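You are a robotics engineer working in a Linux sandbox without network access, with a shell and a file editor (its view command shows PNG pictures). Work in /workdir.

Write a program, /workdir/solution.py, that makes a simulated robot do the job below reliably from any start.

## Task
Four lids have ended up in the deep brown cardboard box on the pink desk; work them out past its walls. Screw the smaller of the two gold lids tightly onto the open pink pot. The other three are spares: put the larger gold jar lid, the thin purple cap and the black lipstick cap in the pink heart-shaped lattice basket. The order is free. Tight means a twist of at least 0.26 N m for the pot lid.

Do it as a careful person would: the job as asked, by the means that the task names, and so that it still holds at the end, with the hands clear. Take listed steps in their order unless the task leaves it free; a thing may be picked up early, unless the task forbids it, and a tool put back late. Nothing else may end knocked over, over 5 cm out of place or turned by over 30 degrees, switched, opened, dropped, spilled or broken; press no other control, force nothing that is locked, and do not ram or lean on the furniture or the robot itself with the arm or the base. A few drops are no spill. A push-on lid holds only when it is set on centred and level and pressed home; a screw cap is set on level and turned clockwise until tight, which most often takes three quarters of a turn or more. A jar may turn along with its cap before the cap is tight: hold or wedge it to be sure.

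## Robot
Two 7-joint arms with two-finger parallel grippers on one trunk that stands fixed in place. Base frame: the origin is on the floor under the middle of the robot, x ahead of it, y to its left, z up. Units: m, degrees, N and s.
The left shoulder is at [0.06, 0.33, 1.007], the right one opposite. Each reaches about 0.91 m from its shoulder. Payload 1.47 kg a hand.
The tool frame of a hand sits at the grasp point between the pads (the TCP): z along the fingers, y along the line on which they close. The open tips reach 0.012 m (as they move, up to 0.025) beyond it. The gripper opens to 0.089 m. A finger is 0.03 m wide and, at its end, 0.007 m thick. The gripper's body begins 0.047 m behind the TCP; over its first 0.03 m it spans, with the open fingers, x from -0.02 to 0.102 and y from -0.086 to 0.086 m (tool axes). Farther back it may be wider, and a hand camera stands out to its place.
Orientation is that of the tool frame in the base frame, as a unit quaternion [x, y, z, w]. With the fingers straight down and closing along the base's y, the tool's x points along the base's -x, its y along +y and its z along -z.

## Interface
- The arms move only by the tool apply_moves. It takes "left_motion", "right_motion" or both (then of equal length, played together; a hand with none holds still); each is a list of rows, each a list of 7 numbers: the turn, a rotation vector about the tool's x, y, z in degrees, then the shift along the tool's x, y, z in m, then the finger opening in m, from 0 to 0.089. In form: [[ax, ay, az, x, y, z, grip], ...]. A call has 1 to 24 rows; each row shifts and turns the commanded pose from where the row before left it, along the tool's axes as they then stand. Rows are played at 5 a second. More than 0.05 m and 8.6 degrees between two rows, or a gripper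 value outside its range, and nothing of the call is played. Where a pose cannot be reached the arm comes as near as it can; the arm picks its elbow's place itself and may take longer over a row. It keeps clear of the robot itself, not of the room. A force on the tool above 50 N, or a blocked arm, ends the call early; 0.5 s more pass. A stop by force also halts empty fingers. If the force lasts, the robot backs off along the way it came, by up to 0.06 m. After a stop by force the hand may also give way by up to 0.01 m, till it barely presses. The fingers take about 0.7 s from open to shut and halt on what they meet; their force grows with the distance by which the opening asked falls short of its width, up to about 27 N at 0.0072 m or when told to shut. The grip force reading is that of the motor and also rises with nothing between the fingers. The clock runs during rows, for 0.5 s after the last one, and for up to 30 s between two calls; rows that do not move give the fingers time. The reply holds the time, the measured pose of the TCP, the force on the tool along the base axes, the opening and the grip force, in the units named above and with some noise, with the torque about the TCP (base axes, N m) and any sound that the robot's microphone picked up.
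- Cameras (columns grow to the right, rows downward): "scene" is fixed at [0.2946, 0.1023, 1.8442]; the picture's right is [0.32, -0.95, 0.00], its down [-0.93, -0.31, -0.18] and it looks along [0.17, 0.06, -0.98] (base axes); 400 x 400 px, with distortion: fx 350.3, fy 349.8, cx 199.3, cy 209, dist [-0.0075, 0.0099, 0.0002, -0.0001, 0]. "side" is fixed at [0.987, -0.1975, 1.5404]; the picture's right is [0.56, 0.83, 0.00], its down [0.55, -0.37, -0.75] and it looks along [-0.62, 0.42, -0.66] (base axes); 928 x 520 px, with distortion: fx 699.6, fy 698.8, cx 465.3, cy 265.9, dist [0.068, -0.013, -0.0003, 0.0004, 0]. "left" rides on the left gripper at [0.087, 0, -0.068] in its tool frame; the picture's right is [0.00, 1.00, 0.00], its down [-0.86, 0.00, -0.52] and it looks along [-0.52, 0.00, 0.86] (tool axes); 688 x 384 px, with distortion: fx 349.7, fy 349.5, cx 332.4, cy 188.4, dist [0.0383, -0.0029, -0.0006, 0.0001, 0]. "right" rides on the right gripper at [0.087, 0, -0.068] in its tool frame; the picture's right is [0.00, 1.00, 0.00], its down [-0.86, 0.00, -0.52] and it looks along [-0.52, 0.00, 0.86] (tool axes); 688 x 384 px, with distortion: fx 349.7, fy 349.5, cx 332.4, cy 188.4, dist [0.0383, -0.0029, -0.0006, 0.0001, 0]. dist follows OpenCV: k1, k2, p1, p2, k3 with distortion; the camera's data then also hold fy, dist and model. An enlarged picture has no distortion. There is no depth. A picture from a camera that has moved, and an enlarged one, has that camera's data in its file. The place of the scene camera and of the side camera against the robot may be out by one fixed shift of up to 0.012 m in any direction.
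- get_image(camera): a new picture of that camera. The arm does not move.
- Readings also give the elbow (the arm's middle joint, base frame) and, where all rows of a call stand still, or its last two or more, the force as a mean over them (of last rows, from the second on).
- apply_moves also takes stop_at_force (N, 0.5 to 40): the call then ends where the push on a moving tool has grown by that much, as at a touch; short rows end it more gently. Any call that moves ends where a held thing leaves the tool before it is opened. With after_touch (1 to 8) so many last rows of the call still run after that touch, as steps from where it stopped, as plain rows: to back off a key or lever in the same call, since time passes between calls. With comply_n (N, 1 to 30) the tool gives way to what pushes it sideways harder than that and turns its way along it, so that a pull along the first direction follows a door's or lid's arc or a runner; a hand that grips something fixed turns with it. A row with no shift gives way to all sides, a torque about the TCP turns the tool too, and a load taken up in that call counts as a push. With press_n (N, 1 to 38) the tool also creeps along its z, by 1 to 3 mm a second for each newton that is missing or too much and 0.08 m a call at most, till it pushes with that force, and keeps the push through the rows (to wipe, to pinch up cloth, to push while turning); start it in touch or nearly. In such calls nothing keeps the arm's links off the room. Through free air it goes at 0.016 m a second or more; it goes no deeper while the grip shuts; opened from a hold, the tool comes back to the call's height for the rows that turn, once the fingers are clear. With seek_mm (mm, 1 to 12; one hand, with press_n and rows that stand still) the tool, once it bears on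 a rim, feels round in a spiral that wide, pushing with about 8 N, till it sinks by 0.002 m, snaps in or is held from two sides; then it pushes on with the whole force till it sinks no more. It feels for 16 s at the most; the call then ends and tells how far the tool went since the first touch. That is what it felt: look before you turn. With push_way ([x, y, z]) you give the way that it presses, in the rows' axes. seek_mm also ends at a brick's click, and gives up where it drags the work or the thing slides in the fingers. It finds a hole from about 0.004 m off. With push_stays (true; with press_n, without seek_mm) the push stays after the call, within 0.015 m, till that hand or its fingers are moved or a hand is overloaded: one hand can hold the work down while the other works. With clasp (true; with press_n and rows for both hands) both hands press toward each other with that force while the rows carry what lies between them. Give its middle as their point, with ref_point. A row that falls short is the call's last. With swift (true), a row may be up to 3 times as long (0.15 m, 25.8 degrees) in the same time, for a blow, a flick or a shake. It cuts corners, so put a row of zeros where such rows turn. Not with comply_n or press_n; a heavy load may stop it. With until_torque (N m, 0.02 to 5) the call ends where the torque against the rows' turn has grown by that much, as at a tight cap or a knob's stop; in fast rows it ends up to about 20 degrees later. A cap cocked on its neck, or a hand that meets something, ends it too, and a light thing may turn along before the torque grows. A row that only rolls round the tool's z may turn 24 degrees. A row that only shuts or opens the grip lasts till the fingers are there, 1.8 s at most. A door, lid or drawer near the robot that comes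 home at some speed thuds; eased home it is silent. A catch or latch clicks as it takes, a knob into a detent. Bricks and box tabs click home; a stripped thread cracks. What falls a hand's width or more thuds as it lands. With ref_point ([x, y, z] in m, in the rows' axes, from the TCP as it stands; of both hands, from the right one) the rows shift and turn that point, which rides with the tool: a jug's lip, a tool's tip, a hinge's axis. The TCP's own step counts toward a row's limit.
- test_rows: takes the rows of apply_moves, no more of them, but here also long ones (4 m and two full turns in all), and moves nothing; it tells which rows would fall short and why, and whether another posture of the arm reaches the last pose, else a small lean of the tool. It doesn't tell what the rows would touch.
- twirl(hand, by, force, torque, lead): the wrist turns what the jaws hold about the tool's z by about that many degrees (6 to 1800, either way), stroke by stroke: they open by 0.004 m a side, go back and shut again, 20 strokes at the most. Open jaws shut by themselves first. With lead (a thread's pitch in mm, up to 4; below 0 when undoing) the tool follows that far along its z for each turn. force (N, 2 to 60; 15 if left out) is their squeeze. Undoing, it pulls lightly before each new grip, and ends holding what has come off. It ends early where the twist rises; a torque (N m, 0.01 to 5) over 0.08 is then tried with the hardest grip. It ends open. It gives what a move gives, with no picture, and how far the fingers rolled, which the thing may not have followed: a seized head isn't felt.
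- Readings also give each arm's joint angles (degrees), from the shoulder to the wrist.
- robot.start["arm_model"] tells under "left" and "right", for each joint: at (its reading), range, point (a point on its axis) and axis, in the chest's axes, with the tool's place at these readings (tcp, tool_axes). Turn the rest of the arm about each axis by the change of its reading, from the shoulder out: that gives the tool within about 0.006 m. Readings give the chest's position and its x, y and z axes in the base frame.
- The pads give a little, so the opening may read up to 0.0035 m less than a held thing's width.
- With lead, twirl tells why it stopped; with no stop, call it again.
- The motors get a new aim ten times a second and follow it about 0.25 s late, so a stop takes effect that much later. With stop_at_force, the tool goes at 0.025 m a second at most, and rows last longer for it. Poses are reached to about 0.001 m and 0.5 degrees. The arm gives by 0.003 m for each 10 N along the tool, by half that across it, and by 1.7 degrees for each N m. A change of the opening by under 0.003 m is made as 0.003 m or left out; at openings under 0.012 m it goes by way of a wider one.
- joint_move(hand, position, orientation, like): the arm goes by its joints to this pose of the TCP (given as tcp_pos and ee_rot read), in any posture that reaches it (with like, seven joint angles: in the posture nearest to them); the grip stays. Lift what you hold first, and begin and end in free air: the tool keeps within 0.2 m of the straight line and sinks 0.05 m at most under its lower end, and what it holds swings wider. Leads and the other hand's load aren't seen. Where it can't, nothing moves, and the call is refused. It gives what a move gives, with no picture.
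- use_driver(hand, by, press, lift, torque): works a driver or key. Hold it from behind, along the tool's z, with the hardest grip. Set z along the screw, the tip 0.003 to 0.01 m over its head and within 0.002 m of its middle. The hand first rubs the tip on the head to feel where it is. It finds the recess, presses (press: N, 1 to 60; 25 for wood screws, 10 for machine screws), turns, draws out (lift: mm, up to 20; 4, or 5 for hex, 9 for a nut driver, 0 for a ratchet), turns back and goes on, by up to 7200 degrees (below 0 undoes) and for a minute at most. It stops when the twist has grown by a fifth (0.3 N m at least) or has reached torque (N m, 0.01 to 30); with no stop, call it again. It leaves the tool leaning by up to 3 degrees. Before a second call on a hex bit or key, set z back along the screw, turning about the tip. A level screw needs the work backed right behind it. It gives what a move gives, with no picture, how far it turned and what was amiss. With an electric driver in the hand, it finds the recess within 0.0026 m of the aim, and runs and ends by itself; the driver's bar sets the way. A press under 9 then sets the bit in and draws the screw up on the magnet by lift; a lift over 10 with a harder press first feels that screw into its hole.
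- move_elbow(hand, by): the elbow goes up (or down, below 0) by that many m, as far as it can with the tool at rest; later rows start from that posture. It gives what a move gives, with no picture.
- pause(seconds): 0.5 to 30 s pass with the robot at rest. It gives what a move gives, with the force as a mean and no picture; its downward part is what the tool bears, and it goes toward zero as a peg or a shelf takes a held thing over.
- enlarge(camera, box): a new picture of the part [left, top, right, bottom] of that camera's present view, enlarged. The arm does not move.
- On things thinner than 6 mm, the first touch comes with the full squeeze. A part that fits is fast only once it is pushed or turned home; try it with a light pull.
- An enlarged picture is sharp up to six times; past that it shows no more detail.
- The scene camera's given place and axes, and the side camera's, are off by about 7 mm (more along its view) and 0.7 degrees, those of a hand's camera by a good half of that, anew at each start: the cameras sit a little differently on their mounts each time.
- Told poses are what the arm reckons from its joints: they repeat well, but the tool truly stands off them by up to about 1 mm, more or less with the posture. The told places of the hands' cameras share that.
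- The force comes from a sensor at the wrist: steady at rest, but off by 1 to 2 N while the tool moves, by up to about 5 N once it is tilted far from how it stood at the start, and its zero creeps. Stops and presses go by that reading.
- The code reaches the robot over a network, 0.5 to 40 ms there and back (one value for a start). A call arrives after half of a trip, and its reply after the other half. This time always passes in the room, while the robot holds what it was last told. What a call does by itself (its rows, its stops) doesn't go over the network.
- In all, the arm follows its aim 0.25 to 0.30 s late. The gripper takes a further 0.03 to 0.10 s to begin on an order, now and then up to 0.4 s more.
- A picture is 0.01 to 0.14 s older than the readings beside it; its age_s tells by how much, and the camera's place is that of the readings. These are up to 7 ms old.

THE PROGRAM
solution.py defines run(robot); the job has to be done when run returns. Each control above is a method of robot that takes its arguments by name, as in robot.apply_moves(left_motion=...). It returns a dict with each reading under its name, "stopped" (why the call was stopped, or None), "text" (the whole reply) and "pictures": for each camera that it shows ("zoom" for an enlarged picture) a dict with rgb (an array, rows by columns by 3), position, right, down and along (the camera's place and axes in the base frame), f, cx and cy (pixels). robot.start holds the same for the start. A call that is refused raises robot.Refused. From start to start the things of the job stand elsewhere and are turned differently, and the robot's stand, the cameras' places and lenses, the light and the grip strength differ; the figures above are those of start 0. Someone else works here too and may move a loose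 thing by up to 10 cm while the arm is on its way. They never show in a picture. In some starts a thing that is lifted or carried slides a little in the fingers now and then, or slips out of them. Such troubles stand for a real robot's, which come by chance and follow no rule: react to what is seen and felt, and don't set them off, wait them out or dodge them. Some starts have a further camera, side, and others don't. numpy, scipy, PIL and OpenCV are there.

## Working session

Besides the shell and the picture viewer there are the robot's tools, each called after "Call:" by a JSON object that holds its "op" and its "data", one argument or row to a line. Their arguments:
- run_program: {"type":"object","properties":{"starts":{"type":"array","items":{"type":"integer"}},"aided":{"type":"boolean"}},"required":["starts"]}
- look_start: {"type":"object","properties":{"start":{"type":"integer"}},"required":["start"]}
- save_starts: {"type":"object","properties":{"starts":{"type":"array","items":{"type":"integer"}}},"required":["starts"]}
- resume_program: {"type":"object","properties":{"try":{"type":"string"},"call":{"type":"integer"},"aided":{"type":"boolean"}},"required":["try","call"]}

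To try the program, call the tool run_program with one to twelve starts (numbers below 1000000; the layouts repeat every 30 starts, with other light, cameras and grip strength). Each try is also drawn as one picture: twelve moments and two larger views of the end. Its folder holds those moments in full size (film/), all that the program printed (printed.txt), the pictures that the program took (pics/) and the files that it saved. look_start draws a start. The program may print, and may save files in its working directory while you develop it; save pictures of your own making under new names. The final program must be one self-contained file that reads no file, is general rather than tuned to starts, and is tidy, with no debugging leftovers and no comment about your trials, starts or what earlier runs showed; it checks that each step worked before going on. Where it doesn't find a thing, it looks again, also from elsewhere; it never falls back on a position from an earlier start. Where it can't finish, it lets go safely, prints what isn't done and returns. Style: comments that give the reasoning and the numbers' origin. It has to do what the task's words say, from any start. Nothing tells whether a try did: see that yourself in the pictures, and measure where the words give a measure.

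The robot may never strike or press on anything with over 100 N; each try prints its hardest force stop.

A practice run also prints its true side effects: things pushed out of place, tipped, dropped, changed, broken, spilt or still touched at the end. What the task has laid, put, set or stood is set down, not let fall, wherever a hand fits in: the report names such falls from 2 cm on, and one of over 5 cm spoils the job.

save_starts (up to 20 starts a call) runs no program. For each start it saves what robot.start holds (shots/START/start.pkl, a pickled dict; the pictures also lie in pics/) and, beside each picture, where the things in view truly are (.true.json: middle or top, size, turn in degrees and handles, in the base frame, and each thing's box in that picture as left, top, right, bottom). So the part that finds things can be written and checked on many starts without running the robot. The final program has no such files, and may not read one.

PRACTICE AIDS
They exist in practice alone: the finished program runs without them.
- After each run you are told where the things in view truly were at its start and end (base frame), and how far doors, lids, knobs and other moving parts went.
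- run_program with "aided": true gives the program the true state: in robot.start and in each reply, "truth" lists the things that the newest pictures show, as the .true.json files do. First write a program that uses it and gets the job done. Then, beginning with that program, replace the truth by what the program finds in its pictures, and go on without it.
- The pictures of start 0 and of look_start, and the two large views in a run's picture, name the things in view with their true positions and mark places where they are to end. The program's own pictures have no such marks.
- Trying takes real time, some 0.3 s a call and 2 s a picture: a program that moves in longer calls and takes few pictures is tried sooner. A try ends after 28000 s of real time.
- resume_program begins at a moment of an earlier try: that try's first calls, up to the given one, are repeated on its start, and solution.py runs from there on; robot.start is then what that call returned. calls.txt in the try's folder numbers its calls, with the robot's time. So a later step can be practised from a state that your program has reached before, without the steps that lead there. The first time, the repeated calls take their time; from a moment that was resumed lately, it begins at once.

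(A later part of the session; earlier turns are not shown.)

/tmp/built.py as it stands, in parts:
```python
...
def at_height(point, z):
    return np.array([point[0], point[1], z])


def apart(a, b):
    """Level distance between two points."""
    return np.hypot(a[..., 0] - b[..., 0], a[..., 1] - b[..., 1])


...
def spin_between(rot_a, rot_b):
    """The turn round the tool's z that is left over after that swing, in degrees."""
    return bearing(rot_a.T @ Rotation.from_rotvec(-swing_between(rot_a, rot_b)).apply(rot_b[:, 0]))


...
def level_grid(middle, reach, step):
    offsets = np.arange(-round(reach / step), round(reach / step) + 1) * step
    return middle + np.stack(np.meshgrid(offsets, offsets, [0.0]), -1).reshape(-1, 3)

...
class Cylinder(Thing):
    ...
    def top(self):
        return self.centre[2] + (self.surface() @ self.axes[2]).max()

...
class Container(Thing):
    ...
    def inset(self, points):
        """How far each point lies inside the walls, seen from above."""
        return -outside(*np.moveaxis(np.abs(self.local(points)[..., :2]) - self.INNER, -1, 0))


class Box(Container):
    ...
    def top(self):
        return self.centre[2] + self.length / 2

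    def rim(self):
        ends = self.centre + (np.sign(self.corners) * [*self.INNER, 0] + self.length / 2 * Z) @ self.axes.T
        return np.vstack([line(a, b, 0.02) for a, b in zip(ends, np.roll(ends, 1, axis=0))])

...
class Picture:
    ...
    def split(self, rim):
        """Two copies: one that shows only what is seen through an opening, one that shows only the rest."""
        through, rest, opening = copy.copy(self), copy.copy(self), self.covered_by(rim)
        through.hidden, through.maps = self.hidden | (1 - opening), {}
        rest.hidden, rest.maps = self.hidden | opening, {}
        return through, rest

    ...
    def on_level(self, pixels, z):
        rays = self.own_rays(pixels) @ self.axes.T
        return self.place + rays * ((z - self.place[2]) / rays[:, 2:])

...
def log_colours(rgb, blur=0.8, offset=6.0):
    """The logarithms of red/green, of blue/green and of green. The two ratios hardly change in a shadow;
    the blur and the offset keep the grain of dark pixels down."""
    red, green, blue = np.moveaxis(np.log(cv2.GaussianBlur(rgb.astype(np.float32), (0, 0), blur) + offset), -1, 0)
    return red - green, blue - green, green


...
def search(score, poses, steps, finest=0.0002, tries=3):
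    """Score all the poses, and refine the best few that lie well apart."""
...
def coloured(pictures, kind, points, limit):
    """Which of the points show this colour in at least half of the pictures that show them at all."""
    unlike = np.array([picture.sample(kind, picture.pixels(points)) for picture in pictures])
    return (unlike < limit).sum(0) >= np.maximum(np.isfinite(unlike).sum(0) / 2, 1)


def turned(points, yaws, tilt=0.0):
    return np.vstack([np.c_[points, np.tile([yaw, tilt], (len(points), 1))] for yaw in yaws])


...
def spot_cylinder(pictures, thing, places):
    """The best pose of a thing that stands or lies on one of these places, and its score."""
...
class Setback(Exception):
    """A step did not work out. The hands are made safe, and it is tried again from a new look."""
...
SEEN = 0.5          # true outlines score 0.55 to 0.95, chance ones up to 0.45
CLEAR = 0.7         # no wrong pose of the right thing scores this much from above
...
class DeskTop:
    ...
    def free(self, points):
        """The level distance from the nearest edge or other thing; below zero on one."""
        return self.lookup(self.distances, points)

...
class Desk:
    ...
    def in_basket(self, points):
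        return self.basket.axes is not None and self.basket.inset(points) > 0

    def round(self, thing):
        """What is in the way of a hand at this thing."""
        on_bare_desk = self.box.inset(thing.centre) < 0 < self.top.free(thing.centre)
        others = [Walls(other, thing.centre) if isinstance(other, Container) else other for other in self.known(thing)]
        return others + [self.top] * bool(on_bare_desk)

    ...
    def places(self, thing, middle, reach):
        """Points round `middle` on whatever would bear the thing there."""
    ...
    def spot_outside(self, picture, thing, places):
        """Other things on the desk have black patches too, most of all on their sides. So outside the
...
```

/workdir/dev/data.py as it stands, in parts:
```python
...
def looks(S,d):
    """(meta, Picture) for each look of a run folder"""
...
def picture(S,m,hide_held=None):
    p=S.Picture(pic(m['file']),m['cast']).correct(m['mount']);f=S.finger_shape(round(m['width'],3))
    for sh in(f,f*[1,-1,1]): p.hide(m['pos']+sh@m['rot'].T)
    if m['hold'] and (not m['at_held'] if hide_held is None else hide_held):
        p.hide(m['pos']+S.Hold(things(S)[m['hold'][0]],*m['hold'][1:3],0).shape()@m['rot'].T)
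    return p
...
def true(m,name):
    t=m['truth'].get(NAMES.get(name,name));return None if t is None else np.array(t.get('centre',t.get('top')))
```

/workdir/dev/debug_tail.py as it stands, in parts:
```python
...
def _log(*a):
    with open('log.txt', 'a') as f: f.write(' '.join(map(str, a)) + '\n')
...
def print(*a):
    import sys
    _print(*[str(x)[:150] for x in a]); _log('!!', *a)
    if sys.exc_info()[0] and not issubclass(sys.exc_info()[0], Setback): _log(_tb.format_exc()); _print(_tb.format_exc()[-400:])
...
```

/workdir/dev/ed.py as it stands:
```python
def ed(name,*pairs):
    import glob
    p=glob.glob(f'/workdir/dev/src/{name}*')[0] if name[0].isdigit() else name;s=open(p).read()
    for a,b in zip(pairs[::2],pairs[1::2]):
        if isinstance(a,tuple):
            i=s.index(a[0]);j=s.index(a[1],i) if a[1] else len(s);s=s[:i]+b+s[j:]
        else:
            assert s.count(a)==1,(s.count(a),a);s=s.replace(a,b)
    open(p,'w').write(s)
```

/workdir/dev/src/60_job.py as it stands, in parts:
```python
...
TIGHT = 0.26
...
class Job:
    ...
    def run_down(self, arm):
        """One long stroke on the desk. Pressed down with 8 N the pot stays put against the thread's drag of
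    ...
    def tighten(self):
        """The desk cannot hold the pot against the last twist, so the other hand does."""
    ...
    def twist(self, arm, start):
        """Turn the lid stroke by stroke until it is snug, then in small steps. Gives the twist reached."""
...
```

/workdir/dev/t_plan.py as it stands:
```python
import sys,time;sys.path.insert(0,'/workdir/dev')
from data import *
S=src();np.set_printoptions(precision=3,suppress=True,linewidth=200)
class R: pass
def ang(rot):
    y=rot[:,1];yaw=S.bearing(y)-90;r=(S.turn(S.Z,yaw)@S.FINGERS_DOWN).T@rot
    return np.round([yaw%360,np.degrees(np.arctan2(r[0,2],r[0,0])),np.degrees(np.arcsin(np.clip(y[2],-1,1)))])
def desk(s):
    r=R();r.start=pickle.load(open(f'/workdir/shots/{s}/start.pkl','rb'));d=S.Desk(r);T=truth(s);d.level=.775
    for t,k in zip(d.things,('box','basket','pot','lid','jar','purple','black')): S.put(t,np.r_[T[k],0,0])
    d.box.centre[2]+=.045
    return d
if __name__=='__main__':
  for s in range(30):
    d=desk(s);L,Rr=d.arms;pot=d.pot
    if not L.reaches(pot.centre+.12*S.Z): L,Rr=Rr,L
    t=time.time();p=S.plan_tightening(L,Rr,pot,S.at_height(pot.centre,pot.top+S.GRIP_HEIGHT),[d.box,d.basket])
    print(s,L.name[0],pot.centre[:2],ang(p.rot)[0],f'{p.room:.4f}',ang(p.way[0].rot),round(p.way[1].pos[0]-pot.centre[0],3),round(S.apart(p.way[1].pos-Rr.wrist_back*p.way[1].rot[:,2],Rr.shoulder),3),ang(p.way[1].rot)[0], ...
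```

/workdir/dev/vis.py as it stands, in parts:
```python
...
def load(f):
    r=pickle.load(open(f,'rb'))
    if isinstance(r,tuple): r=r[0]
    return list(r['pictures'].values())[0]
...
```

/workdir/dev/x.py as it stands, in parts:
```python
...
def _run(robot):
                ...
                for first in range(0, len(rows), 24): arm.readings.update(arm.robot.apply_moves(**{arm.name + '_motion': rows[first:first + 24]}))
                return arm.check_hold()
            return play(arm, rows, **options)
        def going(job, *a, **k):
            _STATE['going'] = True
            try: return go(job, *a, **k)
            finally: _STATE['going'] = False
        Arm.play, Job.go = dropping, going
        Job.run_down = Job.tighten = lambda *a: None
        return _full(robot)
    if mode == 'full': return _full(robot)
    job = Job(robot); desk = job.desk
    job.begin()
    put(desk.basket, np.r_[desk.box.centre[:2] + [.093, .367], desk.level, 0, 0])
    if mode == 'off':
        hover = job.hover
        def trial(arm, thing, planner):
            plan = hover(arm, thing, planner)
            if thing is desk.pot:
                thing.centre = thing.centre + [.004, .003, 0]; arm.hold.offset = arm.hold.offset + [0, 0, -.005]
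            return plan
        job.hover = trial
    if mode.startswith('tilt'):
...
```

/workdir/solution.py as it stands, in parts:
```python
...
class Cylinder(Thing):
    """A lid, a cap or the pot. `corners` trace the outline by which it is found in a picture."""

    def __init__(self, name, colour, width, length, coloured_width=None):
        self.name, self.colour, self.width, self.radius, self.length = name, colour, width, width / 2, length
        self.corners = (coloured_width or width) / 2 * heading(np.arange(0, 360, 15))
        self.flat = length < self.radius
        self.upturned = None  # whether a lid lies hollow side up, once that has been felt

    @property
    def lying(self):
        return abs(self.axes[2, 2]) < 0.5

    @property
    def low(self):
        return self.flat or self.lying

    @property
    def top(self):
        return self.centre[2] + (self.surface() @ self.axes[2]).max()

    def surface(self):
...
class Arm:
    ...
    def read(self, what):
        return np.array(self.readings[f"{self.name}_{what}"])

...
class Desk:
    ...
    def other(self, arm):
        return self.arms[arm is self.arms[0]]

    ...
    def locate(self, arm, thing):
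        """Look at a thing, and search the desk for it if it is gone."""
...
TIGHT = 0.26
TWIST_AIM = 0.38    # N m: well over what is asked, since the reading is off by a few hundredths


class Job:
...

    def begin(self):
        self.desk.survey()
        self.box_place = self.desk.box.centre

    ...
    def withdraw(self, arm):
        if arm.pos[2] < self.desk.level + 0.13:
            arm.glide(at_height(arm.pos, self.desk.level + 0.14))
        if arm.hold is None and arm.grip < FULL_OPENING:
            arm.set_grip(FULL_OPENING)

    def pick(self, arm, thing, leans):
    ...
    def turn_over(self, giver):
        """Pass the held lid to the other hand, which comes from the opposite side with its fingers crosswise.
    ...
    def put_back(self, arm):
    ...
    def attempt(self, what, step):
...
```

```bash
cd /workdir/dev; cat > t_gold2.py <<'E'
import sys,time;sys.path.insert(0,'/workdir/dev')
from t_plan import *
from multiprocessing import Pool
import functools
old=S.colour_map
def mk(k,w,g0):
    def cm(rgb,cast,kind):
        v=old(rgb,cast,kind)
        if kind!='gold' or not k: return v
        r,b,g=S.log_colours(rgb);b=b-cast[1]
        return v-k*np.maximum(g-np.log(g0),0)*np.clip(-b/w,0,1)
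    return cm
V={'base':mk(0,1,1),'.3/.3':mk(.3,.3,20),'.45/.3':mk(.45,.3,20),'.3/.6':mk(.3,.6,20),'.45/1':mk(.45,1.,20)}
def one(dd):
    s=int(dd.split('start')[-1]);L=looks(S,dd);d=desk(s%30);R=[]
    rest=[m for m in L if np.any(m['mount']) and m['file'] and not m['hold']]
    for i,m in enumerate(rest):
        p=picture(S,m);d.level=m['level'];d.lid_on_pot=m['lid_on_pot']
        for t in d.things: t.centre,t.axes=m['things'][t.name]
        mid=p.on_level([p.middle],d.level+.045)[0];bt=true(m,'box')
        if bt is None or S.apart(mid,bt)>.13 or S.apart(d.box.centre,bt)>.005: continue
        if i%2 and not '024_start3' in dd: continue
        for k,f in V.items():
            S.colour_map=f;p.maps={};through,rest_=p.split(d.box.rim())
            for t in(d.jar_lid,d.pot_lid):
                c=true(m,t.name);inbox=c is not None and d.box.inset(c)>0;tilt=m['truth'].get(t.name,{}).get('tilt',0)
                pl=S.level_grid(S.at_height(d.box.centre,d.level+.004),.12,.004);pl=pl[d.box.inset(pl)>0]
                pl=pl[S.coloured([through],'gold',pl+t.length*S.Z,.6)]
                sc=functools.partial(S.thing_score,[through],t)
                found=S.search(sc,S.turned(pl+t.length/2*S.Z,[0]),[.003,.003,0,0,0],.0008,tries=4)
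                good=[(v,S.apart(q,c)) for q,v in found if inbox and S.apart(q,c)<.008];bad=[v for q,v in found if not(inbox and S.apart(q,c)<.016)]
                pl=d.places(t,mid,.3);pl=pl[(d.box.inset(pl)<0)&(S.apart(pl,bt)<.3)];pl=pl[S.coloured([rest_],'gold',pl+t.length*S.Z,.6)]
                found=S.search(functools.partial(S.thing_score,[rest_],t),S.turned(pl+t.length/2*S.Z,[0]),[.003,.003,0,0,0],.0008,tries=2)
                bad2=[v for q,v in found if c is None or S.apart(q,c)>.016]
                R.append((dd[-11:],m['n'],t.name,k,inbox and S.apart(mid,c)<.06,tilt,max(good,default=(0,0)),max(bad,default=0),max(bad2,default=0)))
    return R
if __name__=='__main__':
    D=[d for a in sys.argv[1:] for d in sorted(glob.glob('/workdir/runs/'+a))]
    with Pool(2) as P: R=sum(P.map(one,D,1),[])
    pickle.dump(R,open('/tmp/gold.pkl','wb'))
    for n in('jar lid','pot lid'):
        for k in V:
            r=[x for x in R if x[2]==n and x[3]==k];g=[x[6][0] for x in r if x[4] and x[5]%180<3];gt=[x[6][0] for x in r if x[4] and x[5]%180>=3];b=[x[7] for x in r]
            print(n,k.ljust(7),'flat',len(g),np.percentile(g,[0,3,10,50]).round(2),'tilted',len(gt),np.percentile(gt or [0],[0,10,25,50]).round(2),'false',np.percentile(b,[50,90,98,100]).round(2),'outside',np.percentile([x[8] for x in r],[50,90,98,100]).round(2))
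E
export OMP_NUM_THREADS=1; time python3 t_gold2.py '020*' '021*' '022*' '023*' '024*'
```

```text
jar lid base    flat 68 [0.5  0.52 0.57 0.74] tilted 10 [0.   0.39 0.47 0.49] false [0.26 0.35 0.38 0.52] outside [0.2  0.35 0.38 0.73]
jar lid .3/.3   flat 68 [0.55 0.69 0.79 0.91] tilted 10 [0.39 0.69 0.73 0.74] false [0.26 0.34 0.38 0.49] outside [0.31 0.39 0.46 0.75]
jar lid .45/.3  flat 68 [0.65 0.69 0.8  0.95] tilted 10 [0.52 0.79 0.82 0.83] false [0.28 0.35 0.4  0.47] outside [0.35 0.42 0.48 0.73]
jar lid .3/.6   flat 68 [0.55 0.69 0.81 0.93] tilted 10 [0.   0.65 0.73 0.74] false [0.28 0.36 0.39 0.51] outside [0.26 0.36 0.46 0.79]
jar lid .45/1   flat 68 [0.56 0.73 0.82 0.96] tilted 10 [0.   0.7  0.78 0.79] false [0.29 0.37 0.4  0.53] outside [0.25 0.35 0.46 0.87]
pot lid base    flat 46 [0.   0.54 0.62 0.76] tilted 0 [0. 0. 0. 0.] false [0.29 0.42 0.51 0.78] outside [0.28 0.41 0.48 0.6 ]
pot lid .3/.3   flat 46 [0.   0.53 0.64 0.82] tilted 0 [0. 0. 0. 0.] false [0.35 0.5  0.61 0.75] outside [0.36 0.47 0.53 0.66]
pot lid .45/.3  flat 46 [0.   0.55 0.6  0.85] tilted 0 [0. 0. 0. 0.] false [0.37 0.54 0.65 0.73] outside [0.39 0.5  0.58 0.68]
pot lid .3/.6   flat 46 [0.   0.57 0.73 0.9 ] tilted 0 [0. 0. 0. 0.] false [0.36 0.51 0.6  0.82] outside [0.32 0.45 0.51 0.58]
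pot lid .45/1   flat 46 [0.   0.6  0.77 0.93] tilted 0 [0. 0. 0. 0.] false [0.38 0.51 0.56 0.87] outside [0.32 0.46 0.5  0.56]
real	2m52.322s
user	4m35.652s
sys	0m32.253s
```

```bash
cd /workdir/dev; python3 - <<'E'
import pickle
R=[x for x in pickle.load(open('/tmp/gold.pkl','rb')) if x[3]=='.45/1']
for x in R:
    if x[7]>.52 or x[8]>.48 or (x[4] and x[6][0]<.7): print(x[:3],x[4:6],[round(float(v),3) for v in x[6]],round(x[7],2),round(x[8],2))
import numpy as np
for n in('jar lid','pot lid'):
  for k in('base','.45/1'):
    print(n,k,np.percentile([x[6][1]*1e3 for x in pickle.load(open('/tmp/gold.pkl','rb')) if x[3]==k and x[2]==n and x[4] and x[6][0]>0],[50,90,100]).round(1))
E
```

```text
('020_start19', 88, 'jar lid') (np.True_, 0) [0.565, 0.005] 0.32 0.21
('020_start19', 88, 'pot lid') (np.False_, 0) [0.822, 0.003] 0.55 0.5
('020_start22', 100, 'pot lid') (np.False_, 0) [0.651, 0.002] 0.22 0.48
('/020_start9', 151, 'pot lid') (np.True_, 0) [0.681, 0.001] 0 0.23
('/021_start0', 191, 'pot lid') (np.True_, 0) [0.0, 0.0] 0.23 0.41
('021_start10', 201, 'jar lid') (np.False_, 180) [0.0, 0.0] 0.3 0.86
('021_start10', 211, 'jar lid') (np.False_, 180) [0.0, 0.0] 0.31 0.87
('021_start20', 50, 'pot lid') (np.True_, 0) [0.954, 0.001] 0.56 0.5
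('021_start25', 50, 'pot lid') (np.True_, 0) [0.948, 0.001] 0.39 0.49
('022_start10', 217, 'pot lid') (np.False_, 0) [0.857, 0.002] 0.15 0.56
('022_start10', 295, 'pot lid') (np.True_, 0) [0.643, 0.003] 0 0.28
('022_start13', 223, 'pot lid') (False, 0) [0.0, 0.0] 0.84 0.48
('022_start13', 234, 'pot lid') (False, 0) [0.0, 0.0] 0.87 0.45
('/022_start3', 104, 'jar lid') (np.True_, 180) [0.98, 0.001] 0.37 0.49
('/022_start3', 104, 'pot lid') (np.False_, 0) [0.871, 0.005] 0.35 0.48
('/022_start3', 162, 'pot lid') (np.False_, 0) [0.0, 0.0] 0.53 0.33
('/022_start3', 265, 'jar lid') (np.True_, 180) [0.964, 0.002] 0.53 0.44
('/022_start3', 278, 'pot lid') (np.False_, 0) [0.895, 0.004] 0.4 0.5
('/022_start3', 331, 'pot lid') (np.True_, 0) [0.576, 0.004] 0.52 0.31
('/022_start3', 344, 'pot lid') (np.True_, 0) [0.886, 0.0] 0.57 0.47
('/022_start3', 357, 'pot lid') (np.True_, 0) [0.867, 0.001] 0.54 0.18
('/022_start7', 93, 'pot lid') (np.False_, 0) [0.787, 0.004] 0.54 0.25
('/022_start7', 115, 'pot lid') (np.False_, 0) [0.816, 0.004] 0.55 0.51
('/022_start7', 380, 'pot lid') (np.True_, 0) [0.871, 0.001] 0.55 0.14
('/023_start8', 64, 'pot lid') (np.False_, 0) [0.853, 0.002] 0.46 0.52
('024_start20', 97, 'pot lid') (np.False_, 0) [0.599, 0.003] 0.57 0.29
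('024_start20', 147, 'pot lid') (np.True_, 0) [0.955, 0.001] 0.56 0.23
('024_start20', 160, 'pot lid') (np.True_, 0) [0.946, 0.001] 0.52 0.24
('/024_start3', 62, 'jar lid') (np.True_, 0) [0.699, 0.002] 0.33 0.36
('/024_start3', 62, 'pot lid') (np.False_, 0) [0.861, 0.003] 0.52 0.52
('/024_start3', 118, 'pot lid') (False, 0) [0.0, 0.0] 0.54 0.32
('/024_start3', 164, 'jar lid') (np.True_, 10) [0.0, 0.0] 0.41 0.24
('/024_start3', 309, 'pot lid') (np.True_, 0) [0.936, 0.002] 0 0.5
jar lid base [1.7 3.6 6.5]
jar lid .45/1 [1.6 3.2 4.8]
pot lid base [2.4 3.  3.6]
pot lid .45/1 [1.5 2.6 4.1]
```

```bash
cd /workdir/dev; cat > /tmp/e1.py <<'E'
import sys;sys.path.insert(0,'/workdir/dev')
from ed import ed
ed('20','''    if kind == "gold":  # a highlight washes the yellow out, but no card is that bright
        glare = np.clip((cv2.GaussianBlur(rgb, (0, 0), 0.8).min(-1) - 235.0) / 15, 0, 1)
        return bluish + 1.0 - 1.2 * np.clip(green - np.log(170), 0, np.maximum(-bluish, 0) * 2) - 0.5 * glare
''','''    if kind == "gold":  # card is nearly as yellow, but darker; a highlight washes the yellow out, but no card is that bright
        yellow = np.clip(-bluish, 0, 1)
        shine = 0.45 * np.maximum(green - np.log(20), 0) * yellow + 1.2 * np.clip(green - np.log(170), 0, 2 * yellow)
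        glare = np.clip((cv2.GaussianBlur(rgb, (0, 0), 0.8).min(-1) - 235.0) / 15, 0, 1)
        return bluish + 1.0 - shine - 0.5 * glare
''')
ed('50',('    def spot_outside','    def see'),'''    def spot_outside(self, picture, thing, places):
        """Other things on the desk have gold and black patches too, so outside the basket those colours have to
        score more. The black cap also has to be seen from steeply above, on what was bare desk."""
        if thing.colour == "black":
            steep = apart(places, picture.place) < 0.6 * (picture.place[2] - self.level)
            places = places[self.in_basket(places) | steep & (self.top.free(places) > 0.004)]
        pose, score = spot_cylinder([picture], thing, places)
        stowed = pose is not None and thing is not self.pot_lid and self.in_basket(pose[:3])
        return (pose, score) if stowed or score > {"black": CLEAR, "gold": 0.6}.get(thing.colour, SEEN) else (None, 0.0)

''',
'''for side, slant in ((0, 0), (60, 20)) for place in places]):''','''for place in places for side, slant in ((0, 0), (60, 20))]):''')
ed('60','''        self.box_place = None''','''        self.tight = False
        self.box_place = None''',
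'''            twist = self.twist(turner, lifted)
''','''            self.twist(turner, lifted)
''',
'''        if twist < TIGHT + 0.04:
            raise Setback(f"the twist only reached {twist:.2f} N m")
''','''        if not self.tight:
            raise Setback("the lid did not come tight")
''',
'''"""Turn the lid stroke by stroke until it is snug, then in small steps. Gives the twist reached."""''','''"""Turn the lid stroke by stroke until it is snug, then in small steps."""''',
'''            self.turned += spin_between(start.rot, arm.rot)
''','''            self.turned += spin_between(start.rot, arm.rot)
            self.tight = twist > TIGHT + 0.04
''',
'''                break
        return twist
''','''                break
''',
'''        if not self.turned:
            self.run_down(arm)
        self.tighten()
''','''        if not self.turned:
            self.run_down(arm)
        if not self.tight:
            self.tighten()
''',
'''            pot.centre, desk.lid_on_pot, self.turned = at_height(lid.centre, pot.centre[2]), True, 0.0
''','''            pot.centre, desk.lid_on_pot = at_height(lid.centre, pot.centre[2]), True
            self.turned, self.tight = 0.0, False
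''')
E
python3 /tmp/e1.py; grep -n "TWIST" debug_tail.py; sed -n '/def twist/,/def close_pot/p' src/60_job.py; cat src/30_plan.py
```

```text
62:_wrap(Job, 'twist', lambda r, *a: _log(f'   TWIST {r:.3f}'))
    def twist(self, arm, start):
        """Turn the lid stroke by stroke until it is snug, then in small steps."""
        rest, twist = self.regrip(arm, start), 0.0
        for _ in range(10):
            if twist < SNUG:
                arm.play([[0, 0, 4, 0, 0, 0, 0]] * int(TWIST_RANGE / 4), until_torque=SNUG)
            while spin_between(start.rot, arm.rot) < TWIST_RANGE - 2 and twist < TWIST_AIM:
                arm.play([[0, 0, 3, 0, 0, 0, 0]] + arm.still(2))
                twist = (rest - arm.read("wrist_torque")) @ start.rot[:, 2]
            self.turned += spin_between(start.rot, arm.rot)
            self.tight = twist > TIGHT + 0.04
            rest = self.regrip(arm, start)
            if twist > TWIST_AIM:
                break

    def close_pot(self):
# ---------------------------------------------------------------------------- planning
# The hand comes down and goes up vertically and all obstacles stand on the desk, so a plan only
# needs checking at its lowest pose. Each merit counts in metres of room round the hand.

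AMPLE = 0.012       # more room than this is no better: the pictures place things to about 2 mm
PAD_HALF = 0.016    # half a finger's width
FLOOR_GAP = 0.003   # left under the shut fingertips
LID_TILT = 32.0     # at this slant the jar lid is 7 mm narrower than the basket, and hangs down to its floor
SLACK = 0.06        # the furthest that a thing is moved to make room round it
SLIDE_SHARE = 0.72  # a lid under the fingertips goes this much of their way
MAX_ROLL = 0.02     # a stroke: should the cap jam, the box is not dragged far
POT_TILT = 28.0     # lets the holding hand reach the pot from the side and still stay above the desk
LIFT = 0.03         # from here up, the fingers on the pot lid can turn beside the box's wall
TWIST_RANGE = 40.0  # a snug lid is tight within about 20 degrees


@dataclass
class Plan:
    pos: np.ndarray
    rot: np.ndarray
    room: float = AMPLE
    way: object = None  # how the step goes on from there
    width: float = 0.0  # of what comes between the pads


def best_choice(merit, *ranges):
    """The values within their ranges that have the most merit: the best of a crowd breed the next crowd.
    Steps as from one of them to another follow the narrow ridges that tight places make."""
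    low, high = np.array(ranges, float).T
    random = np.random.default_rng(0)
    choices = random.uniform(low, high, (1500, len(low)))
    for spread in np.geomspace(0.15, 0.003, 16):
        best = choices[np.argsort(-merit(*choices.T))[:20]]
        steps = np.vstack([random.normal(0, spread, (100, len(low))) * (high - low),
                           0.7 * (random.choice(best, 100) - random.choice(best, 100))])
        choices = np.vstack([best, np.clip(random.choice(best, 200) + steps, low, high)])
    return choices[merit(*choices.T).argmax()]


def room(pos, rot, shape, obstacles):
    """For each tool pose, the smallest gap between the shape's points and the obstacles."""
    points = pos[..., None, :] + shape @ np.swapaxes(rot, -1, -2)
    gaps = np.full(points.shape[:-1], AMPLE)
    for obstacle in obstacles:
        low = points[..., 2] < obstacle.top + AMPLE
        gaps[low] = np.minimum(gaps[low], obstacle.gap(points[low]))
    return gaps.min(-1)


def worth(gap, needed=0.003):
    """Room that is needed counts five times."""
    return gap - 4 * np.maximum(needed - gap, 0)


def opening_for(width):
    """Little play round a lid, which lies near walls; more round a cap, which a brush would topple."""
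    return min(width + (0.024 if width < 0.03 else 0.013), FULL_OPENING)


def release_opening(width):
    return min(width + 0.007, FULL_OPENING)


def pad_point(rot, opening, across, beside=0.0):
    """From the TCP to a point on the fingertips' end."""
    return rotate(rot, linkage(opening)[1] * Z + np.multiply.outer(across, X) + np.multiply.outer(beside, Y))


def low_side(rot, axis):
    """-1 to 1: which way along this tool axis is downhill, if it slopes by 5 degrees or more."""
    return np.clip(-rot[..., 2, axis] / np.sin(np.radians(5)), -1, 1)


def in_line(cap, yaw, by_ends):
    """Of the two yaws at which the fingers shut across a lying cap, or on its ends, the one that `yaw` picks."""
    return bearing(cap.axes[:, 2]) + 180 * np.round(yaw / 180) + 90 * by_ends


def grasp_pose(thing, width, yaw, lean, aside):
    """The fingers shut level. On a cap they may be set `aside`, to keep off a wall."""
    if thing.lying:
        yaw = in_line(thing, yaw, width == thing.length)
    rot, middle = hand_rotation(yaw, lean), thing.centre + np.multiply.outer(aside, np.ones(3)) * heading(yaw)
    if not thing.low:  # by its top 15 mm, which keeps the hand high at the basket
        return middle + (thing.length / 2 - 0.008) * Z - rot @ ((linkage(width)[1] - 0.007) * Z), rot
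    # The pads' lowest corners go almost to the floor, and 3 mm past the line on which they meet the thing.
    pos = middle - pad_point(rot, width, (PAD_HALF - 0.0035) * low_side(rot, 0))
    pos[..., 2] = 2 * thing.centre[2] - thing.top + FLOOR_GAP - pad_point(rot, width, PAD_HALF * low_side(rot, 0))[..., 2]
    return pos, rot


def cover(cap, width, pos, rot):
    """How far the pads reach over a lying cap's axis, or over the upper half of its ends."""
    if width == cap.length:
        spots = cap.centre + cap.radius / 2 * Z
    else:
        spots = cap.centre + np.outer([-0.3, -0.15, 0, 0.15, 0.3], cap.length * cap.axes[:, 2])
    x, _, z = np.moveaxis((spots - pos[:, None]) @ rot, -1, 0)
    return np.minimum(PAD_HALF - np.abs(x), linkage(width)[1] - z).max(-1)


def sliding_cost(thing, way, obstacles):
    """What speaks against sliding a thing: the distance, and what it would brush or run into."""
    gap = np.min([room(thing.centre + share * way, thing.axes, thing.surface(), obstacles) for share in (0.4, 0.7, 1)], axis=0)
    return 0.05 * np.linalg.norm(way, axis=1) + np.maximum(0.008 - gap, 0) + 5 * np.maximum(-0.002 - gap, 0)


def plan_grasp(arm, thing, obstacles, leans, slack=0.0):
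    """`leans` holds the least, the best and the most lean with which the thing can be put down again.
    With `slack` the plan's way tells where to move it first: a lid slides any way, a lying cap only rolls."""
    def shift(x, y):
        return np.multiply.outer(x, np.cross(Z, thing.axes[:, 2])) if thing.lying else np.stack([x, y, 0 * x], -1)

    def gap(width, pos, rot):
        return room(pos, rot, hand_shape(opening_for(width)), obstacles)

    def merit(width, x, y, yaw, lean, aside):
        pos, rot = grasp_pose(thing, width, yaw, lean, aside)
        way = shift(x, y)
        cost = 0.0003 * np.abs(lean - leans[1]) + (0.05 if thing.lying else 0.5) * np.abs(aside) + arm.strain(pos + way, rot)
        if thing.lying:  # across it the hand stays narrower, and goes deeper into the basket
            cost += 10 * np.maximum(0.004 - cover(thing, width, pos, rot), 0) + 0.05 * width
        if slack:
            cost += sliding_cost(thing, way, obstacles)
        return worth(gap(width, pos + way, rot)) - cost

    furthest = 0.0 if thing.flat else 0.03 if thing.lying else 0.01
    ranges = (-slack, slack), (-slack, slack), (-90, 270), leans[::2], (-furthest, furthest)
    choices = [(width, best_choice(functools.partial(merit, width), *ranges))
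               for width in [thing.width] + [thing.length] * bool(thing.lying)]
    width, (x, y, *angles) = max(choices, key=lambda choice: merit(choice[0], *choice[1][:, None])[0])
    pos, rot = grasp_pose(thing, width, *angles)
    return Plan(pos + shift(x, y), rot, gap(width, pos + shift(x, y), rot), shift(x, y), width)


def stroke_room(pos, rot, way, obstacles):
    return np.min([room(pos + share * way, rot, hand_shape(0.0), obstacles) for share in (0, 0.5, 1)], axis=0)


def plan_slide(arm, lid, way, obstacles):
    """How to set the shut fingertips' lowest corner on a lid so that they stay on it, and clear of the rest, all the way."""
    way = way / SLIDE_SHARE

    def pose(x, y, yaw, lean):
        rot = hand_rotation(yaw, lean)
        return at_height(lid.centre, lid.top) + np.stack([x, y, 0 * x], -1) - pad_point(rot, 0.0, PAD_HALF * low_side(rot, 0)), rot

    def merit(x, y, yaw, lean):
        pos, rot = pose(x, y, yaw, lean)
        slip = (1 - SLIDE_SHARE) * way
        off_middle = np.maximum(np.hypot(x, y), np.hypot(x + slip[0], y + slip[1]))
        return (worth(stroke_room(pos, rot, way, obstacles)) - 0.0002 * lean - 0.1 * off_middle
                - np.maximum(off_middle - lid.radius + 0.01, 0) - arm.strain(pos, rot) - arm.strain(pos + way, rot))

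    pos, rot = pose(*best_choice(merit, (-0.025, 0.025), (-0.025, 0.025), (-90, 270), (0, 35)))
    return Plan(pos, rot, stroke_room(pos, rot, way, obstacles), way)


def plan_roll(arm, cap, way, obstacles):
    """A lying cap grips the card too well to slide, so it is rolled under the shut fingertips' long edge.
    It goes half of their way, and the stroke ends when it has fallen back to their rear corner."""
    def stroke(along, start, yaw, lean, roll):
        yaw = in_line(cap, yaw, True)
        rot = hand_rotation(yaw, lean, roll)
        edge = rot[..., 0] * np.sign(rot[..., 0] @ way)[..., None]
        contact = cap.centre + np.multiply.outer(along, cap.axes[:, 2]) - cap.radius * hand_rotation(yaw, lean)[..., 2]
        pos = contact - start[..., None] * edge - pad_point(rot, 0.0, 0.0, 0.007 * low_side(rot, 1))
        rolled = np.minimum(start + PAD_HALF + 0.002, min(np.linalg.norm(way), MAX_ROLL))
        return pos, rot, rolled[..., None] * (unit(way) + edge)

    def merit(along, start, yaw, lean, roll):
        pos, rot, path = stroke(along, start, yaw, lean, roll)
        gap = stroke_room(pos, rot, path, obstacles)
        return (0.2 * gap - 4 * np.maximum(0.003 - gap, 0) + 0.3 * np.linalg.norm(path, axis=1) - 0.1 * np.abs(along)
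                - 0.02 * np.abs(start) - 0.0001 * (np.abs(lean) + np.abs(roll)) - arm.strain(pos, rot))

    inner = cap.length / 2 - 0.005
    choice = best_choice(merit, (-inner, inner), (0.003 - PAD_HALF, 0.01), (-90, 270), (-22, 22), (-30, 30))
    pos, rot, path = (part[0] for part in stroke(*choice[:, None]))
    return Plan(pos, rot, stroke_room(pos, rot, path, obstacles), path)


def plan_setting_down(arm, place, obstacles):
    """How to set the held thing down at a place on the desk, leaning as it was taken."""
    hold = arm.hold

    def pose(yaw):
        rot = turn(Z, yaw) @ hold.origin[1]
        pos = place - rot @ hold.offset
        pos[..., 2] = place[2] - (hold.shape() @ hold.origin[1][2]).min()
        return pos, rot

    def gap(pos, rot):
        return room(pos, rot, hand_shape(release_opening(hold.width)), obstacles)

    pos, rot = pose(*best_choice(lambda yaw: gap(*pose(yaw)) - arm.strain(*pose(yaw)) - 1e-6 * np.abs(yaw), (-180, 180)))
    return Plan(pos, rot, gap(pos, rot))


def plan_stowing(arm, basket, others):
    """How to set the held thing down in the basket: as low as the hand fits in, and a cap upright."""
    hold = arm.hold
    # The camera stays on the robot's side, where it has been looking for anything in the way.
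    square = bearing(basket.axes[:, 0])
    square -= 180 * np.round((square - bearing(basket.centre - arm.shoulder)) / 180)
    hand = hand_shape(release_opening(hold.width))

    def pose(x, y, height, yaw, lean, roll):
        rot = hand_rotation(square + yaw, lean, roll)
        pos = basket.centre + np.stack([x, y, 0 * x], -1) @ turn(Z, square).T - rot @ hold.offset
        pos[..., 2] = basket.centre[2] + basket.FLOOR + np.maximum(height, 0) - (rot[..., 2, :] @ hold.shape().T).min(-1)
        return pos, rot

    def gap(pos, rot):
        return room(pos, rot, np.vstack([hand, hold.shape()]), [basket] + others)

    def merit(x, y, height, yaw, lean, roll):
        pos, rot = pose(x, y, height, yaw, lean, roll)
        if hold.thing.flat:  # toward one end, which leaves the floor at the other for the caps
            fault = 0.3 * np.abs(y - 0.015)
        else:
            upright = np.abs(rot[:, 2] @ hold.axes[:, 2])
            fault = 0.0 if abs(hold.axes[2, 2]) < 0.7 else 0.0001 * np.degrees(np.arccos(np.minimum(upright, 1)))
        return worth(np.minimum(gap(pos, rot), 0.003), 0.001) - 0.1 * np.maximum(height, 0) - fault - arm.strain(pos, rot)

    pos, rot = pose(*best_choice(merit, (-0.03, 0.03), (-0.06, 0.06), (-0.03, 0.04), (-15, 15), (-20, 15), (-12, 12)))
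    return Plan(pos, rot, gap(pos, rot))


def plan_stroke(arm, lid, pos, obstacles):
    """The longest clockwise turn of the upright hand at `pos` that its last joint allows and that takes no
    knuckle near the box. Gives the plan for its start and its length in degrees."""
    step = 10
    rots = hand_rotation(bearing(pos - arm.shoulder) - 180 - np.arange(-145, 146, step))
    gaps = room(pos, rots, hand_shape(opening_for(lid.width)), obstacles) - arm.stretch(pos, rots)
    runs, _ = ndimage.label(gaps >= min(0.005, gaps.max() - 0.001))
    free = np.flatnonzero(runs == np.bincount(runs)[1:].argmax() + 1)
    return Plan(pos, rots[free[0]], gaps[free[0]], step * (len(free) - 1))


def plan_tightening(turner, holder, pot, pos, obstacles):
    """The turner lifts the pot by its lid and leans away; the holder takes its body from the side, camera up.
    Gives the turner's plan on the standing pot; its way holds the plans of both hands in the air."""
    foot = pot.centre - pot.length / 2 * Z
    above_foot = pos[2] - foot[2]
    side = np.sign(holder.shoulder[1] - turner.shoulder[1])
    open_hand, shut_hand = hand_shape(opening_for(pot.width)), hand_shape(pot.width)

    def poses(toward, camera, back):
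        tip_over = turn(heading(toward - 90), POT_TILT)
        axis, out = tip_over @ Z, rotate(tip_over, heading(toward))
        base = foot + 0.025 * Z - np.multiply.outer(back, X)  # low, so that a slip does no harm
        # The holder's pads reach from 4 mm under the foot to 9 mm under the lid, and 7 mm past the pot's axis.
        return ((base + above_foot * axis, tip_over @ hand_rotation(toward + camera)),
                (base + 0.012 * axis + 0.010 * out, np.stack([axis, np.cross(axis, out), -out], -1)))

    def gap(toward, camera, back, spin):
        (turn_pos, turn_rot), holding = poses(toward, camera, back)
        return np.min([room(pos, hand_rotation(toward + camera + spin), open_hand, obstacles),
                       room(pos + LIFT * Z, hand_rotation(toward + camera + spin / 2), shut_hand, obstacles),
                       room(turn_pos, turn_rot, shut_hand, obstacles),
                       room(turn_pos, turn_rot @ turn(Z, TWIST_RANGE), shut_hand, obstacles),
                       room(*holding, open_hand, obstacles)], axis=0)

    def merit(toward, camera, back, spin):
        turning, (hold_pos, hold_rot) = poses(toward, camera, back)
        # Pointing straight away from its shoulder keeps the holder's elbow up, if its wrist stays clear of the shoulder.
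        cramp = np.maximum(0.33 - apart(hold_pos - holder.wrist_back * hold_rot[..., 2], holder.shoulder), 0)
        least = gap(toward, camera, back, spin)
        return (least - 5 * np.maximum(0.005 - least, 0) - 0.4 * back - 2 * cramp**2 - 0.00002 * np.abs(spin)
                - 0.0001 * np.abs(wrap(toward - bearing(holder.shoulder - foot)))
                - turner.strain(pos + LIFT * Z, hand_rotation(toward + camera + spin))
                - turner.strain(*turning) - holder.strain(hold_pos, hold_rot))

    # All through the twist the turner's camera points away from the holder's to within 55 degrees.
    choice = best_choice(merit, sorted((85 * side, 135 * side)), (TWIST_RANGE - 55, 55), (0, 0.025), (-70, 70))
    toward, camera, _, spin = choice
    return Plan(pos, hand_rotation(toward + camera + spin), gap(*choice), [Plan(*pose) for pose in poses(*choice[:3])])
```

```bash
cd /workdir/dev; cat > /tmp/e1.py <<'E'
import sys;sys.path.insert(0,'/workdir/dev')
from ed import ed
ed('60','''        self.tight = False
''','''        self.twisted = 0.0  # N m with which the last stroke ended
''',
'''    def begin(self):''','''    @property
    def tight(self):
        return self.twisted > TIGHT + TWIST_ERROR

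    def begin(self):''',
'''TWIST_AIM = 0.38    # N m: well over what is asked, since the reading is off by a few hundredths
''','''TWIST_ERROR = 0.04  # N m by which the reading can be off
TWIST_AIM = TIGHT + 3 * TWIST_ERROR
''',
'''            self.tight = twist > TIGHT + 0.04
''','''            self.twisted = twist
''',
'''raise Setback("the lid did not come tight")''','''raise Setback(f"the twist only reached {self.twisted:.2f} N m")''',
'''            self.turned, self.tight = 0.0, False
''','''            self.turned = self.twisted = 0.0
''',
'''            self.tighten()
''','''            self.tighten()
            desk.locate(arm, desk.pot_lid)
        if not desk.lid_on_pot:
            raise Setback("the lid is not on the pot")
''')
ed('debug_tail.py',"lambda r, *a: _log(f'   TWIST {r:.3f}')","lambda r, s, *a: _log(f'   TWIST {s.twisted:.3f}')")
ed('x.py',"""        Job.run_down = Job.tighten = lambda *a: None
""","""        Job.run_down = Job.tighten = lambda *a: None
""","""    if mode == 'off':""","""    if mode == 'flip':
        def flip():
            arm = desk.other(desk.basket_arm); desk.locate(arm, desk.pot_lid); job.pick(arm, desk.pot_lid, (0, 0, 0))
            job.turn_over(arm); job.put_back(desk.other(arm)); desk.pot_lid.upturned = None
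        job.attempt('flip', flip)
    if mode == 'loose':
        run_down = job.run_down
        def skip(arm):
            job.run_down = run_down; job.turned = 1; job.withdraw(arm)
        job.run_down = skip
    if mode == 'off':""")
E
python3 /tmp/e1.py; cat mk.py; python3 mk.py 11=flip 15=loose 7=drop0220 2=drop12213 && cp -r src /tmp/src_025; python3 -c "import ast;ast.parse(open('/workdir/solution.py').read())"
```

```text
# mk.py start=mode ... : builds solution.py with dev/x.py and a table of modes per start
import sys,pickle,subprocess
M={}
for a in sys.argv[1:]:
    s,m=a.split('=');M[tuple(round(v,3) for v in pickle.load(open(f'/workdir/shots/{s}/start.pkl','rb'))['left_tcp_pos'])]=m
open('/tmp/modes.py','w').write(f'\n_MODES = {M!r}\n'+open('/workdir/dev/x.py').read())
subprocess.run(['python3','/workdir/dev/build.py','/tmp/modes.py'])
1886 lines
```

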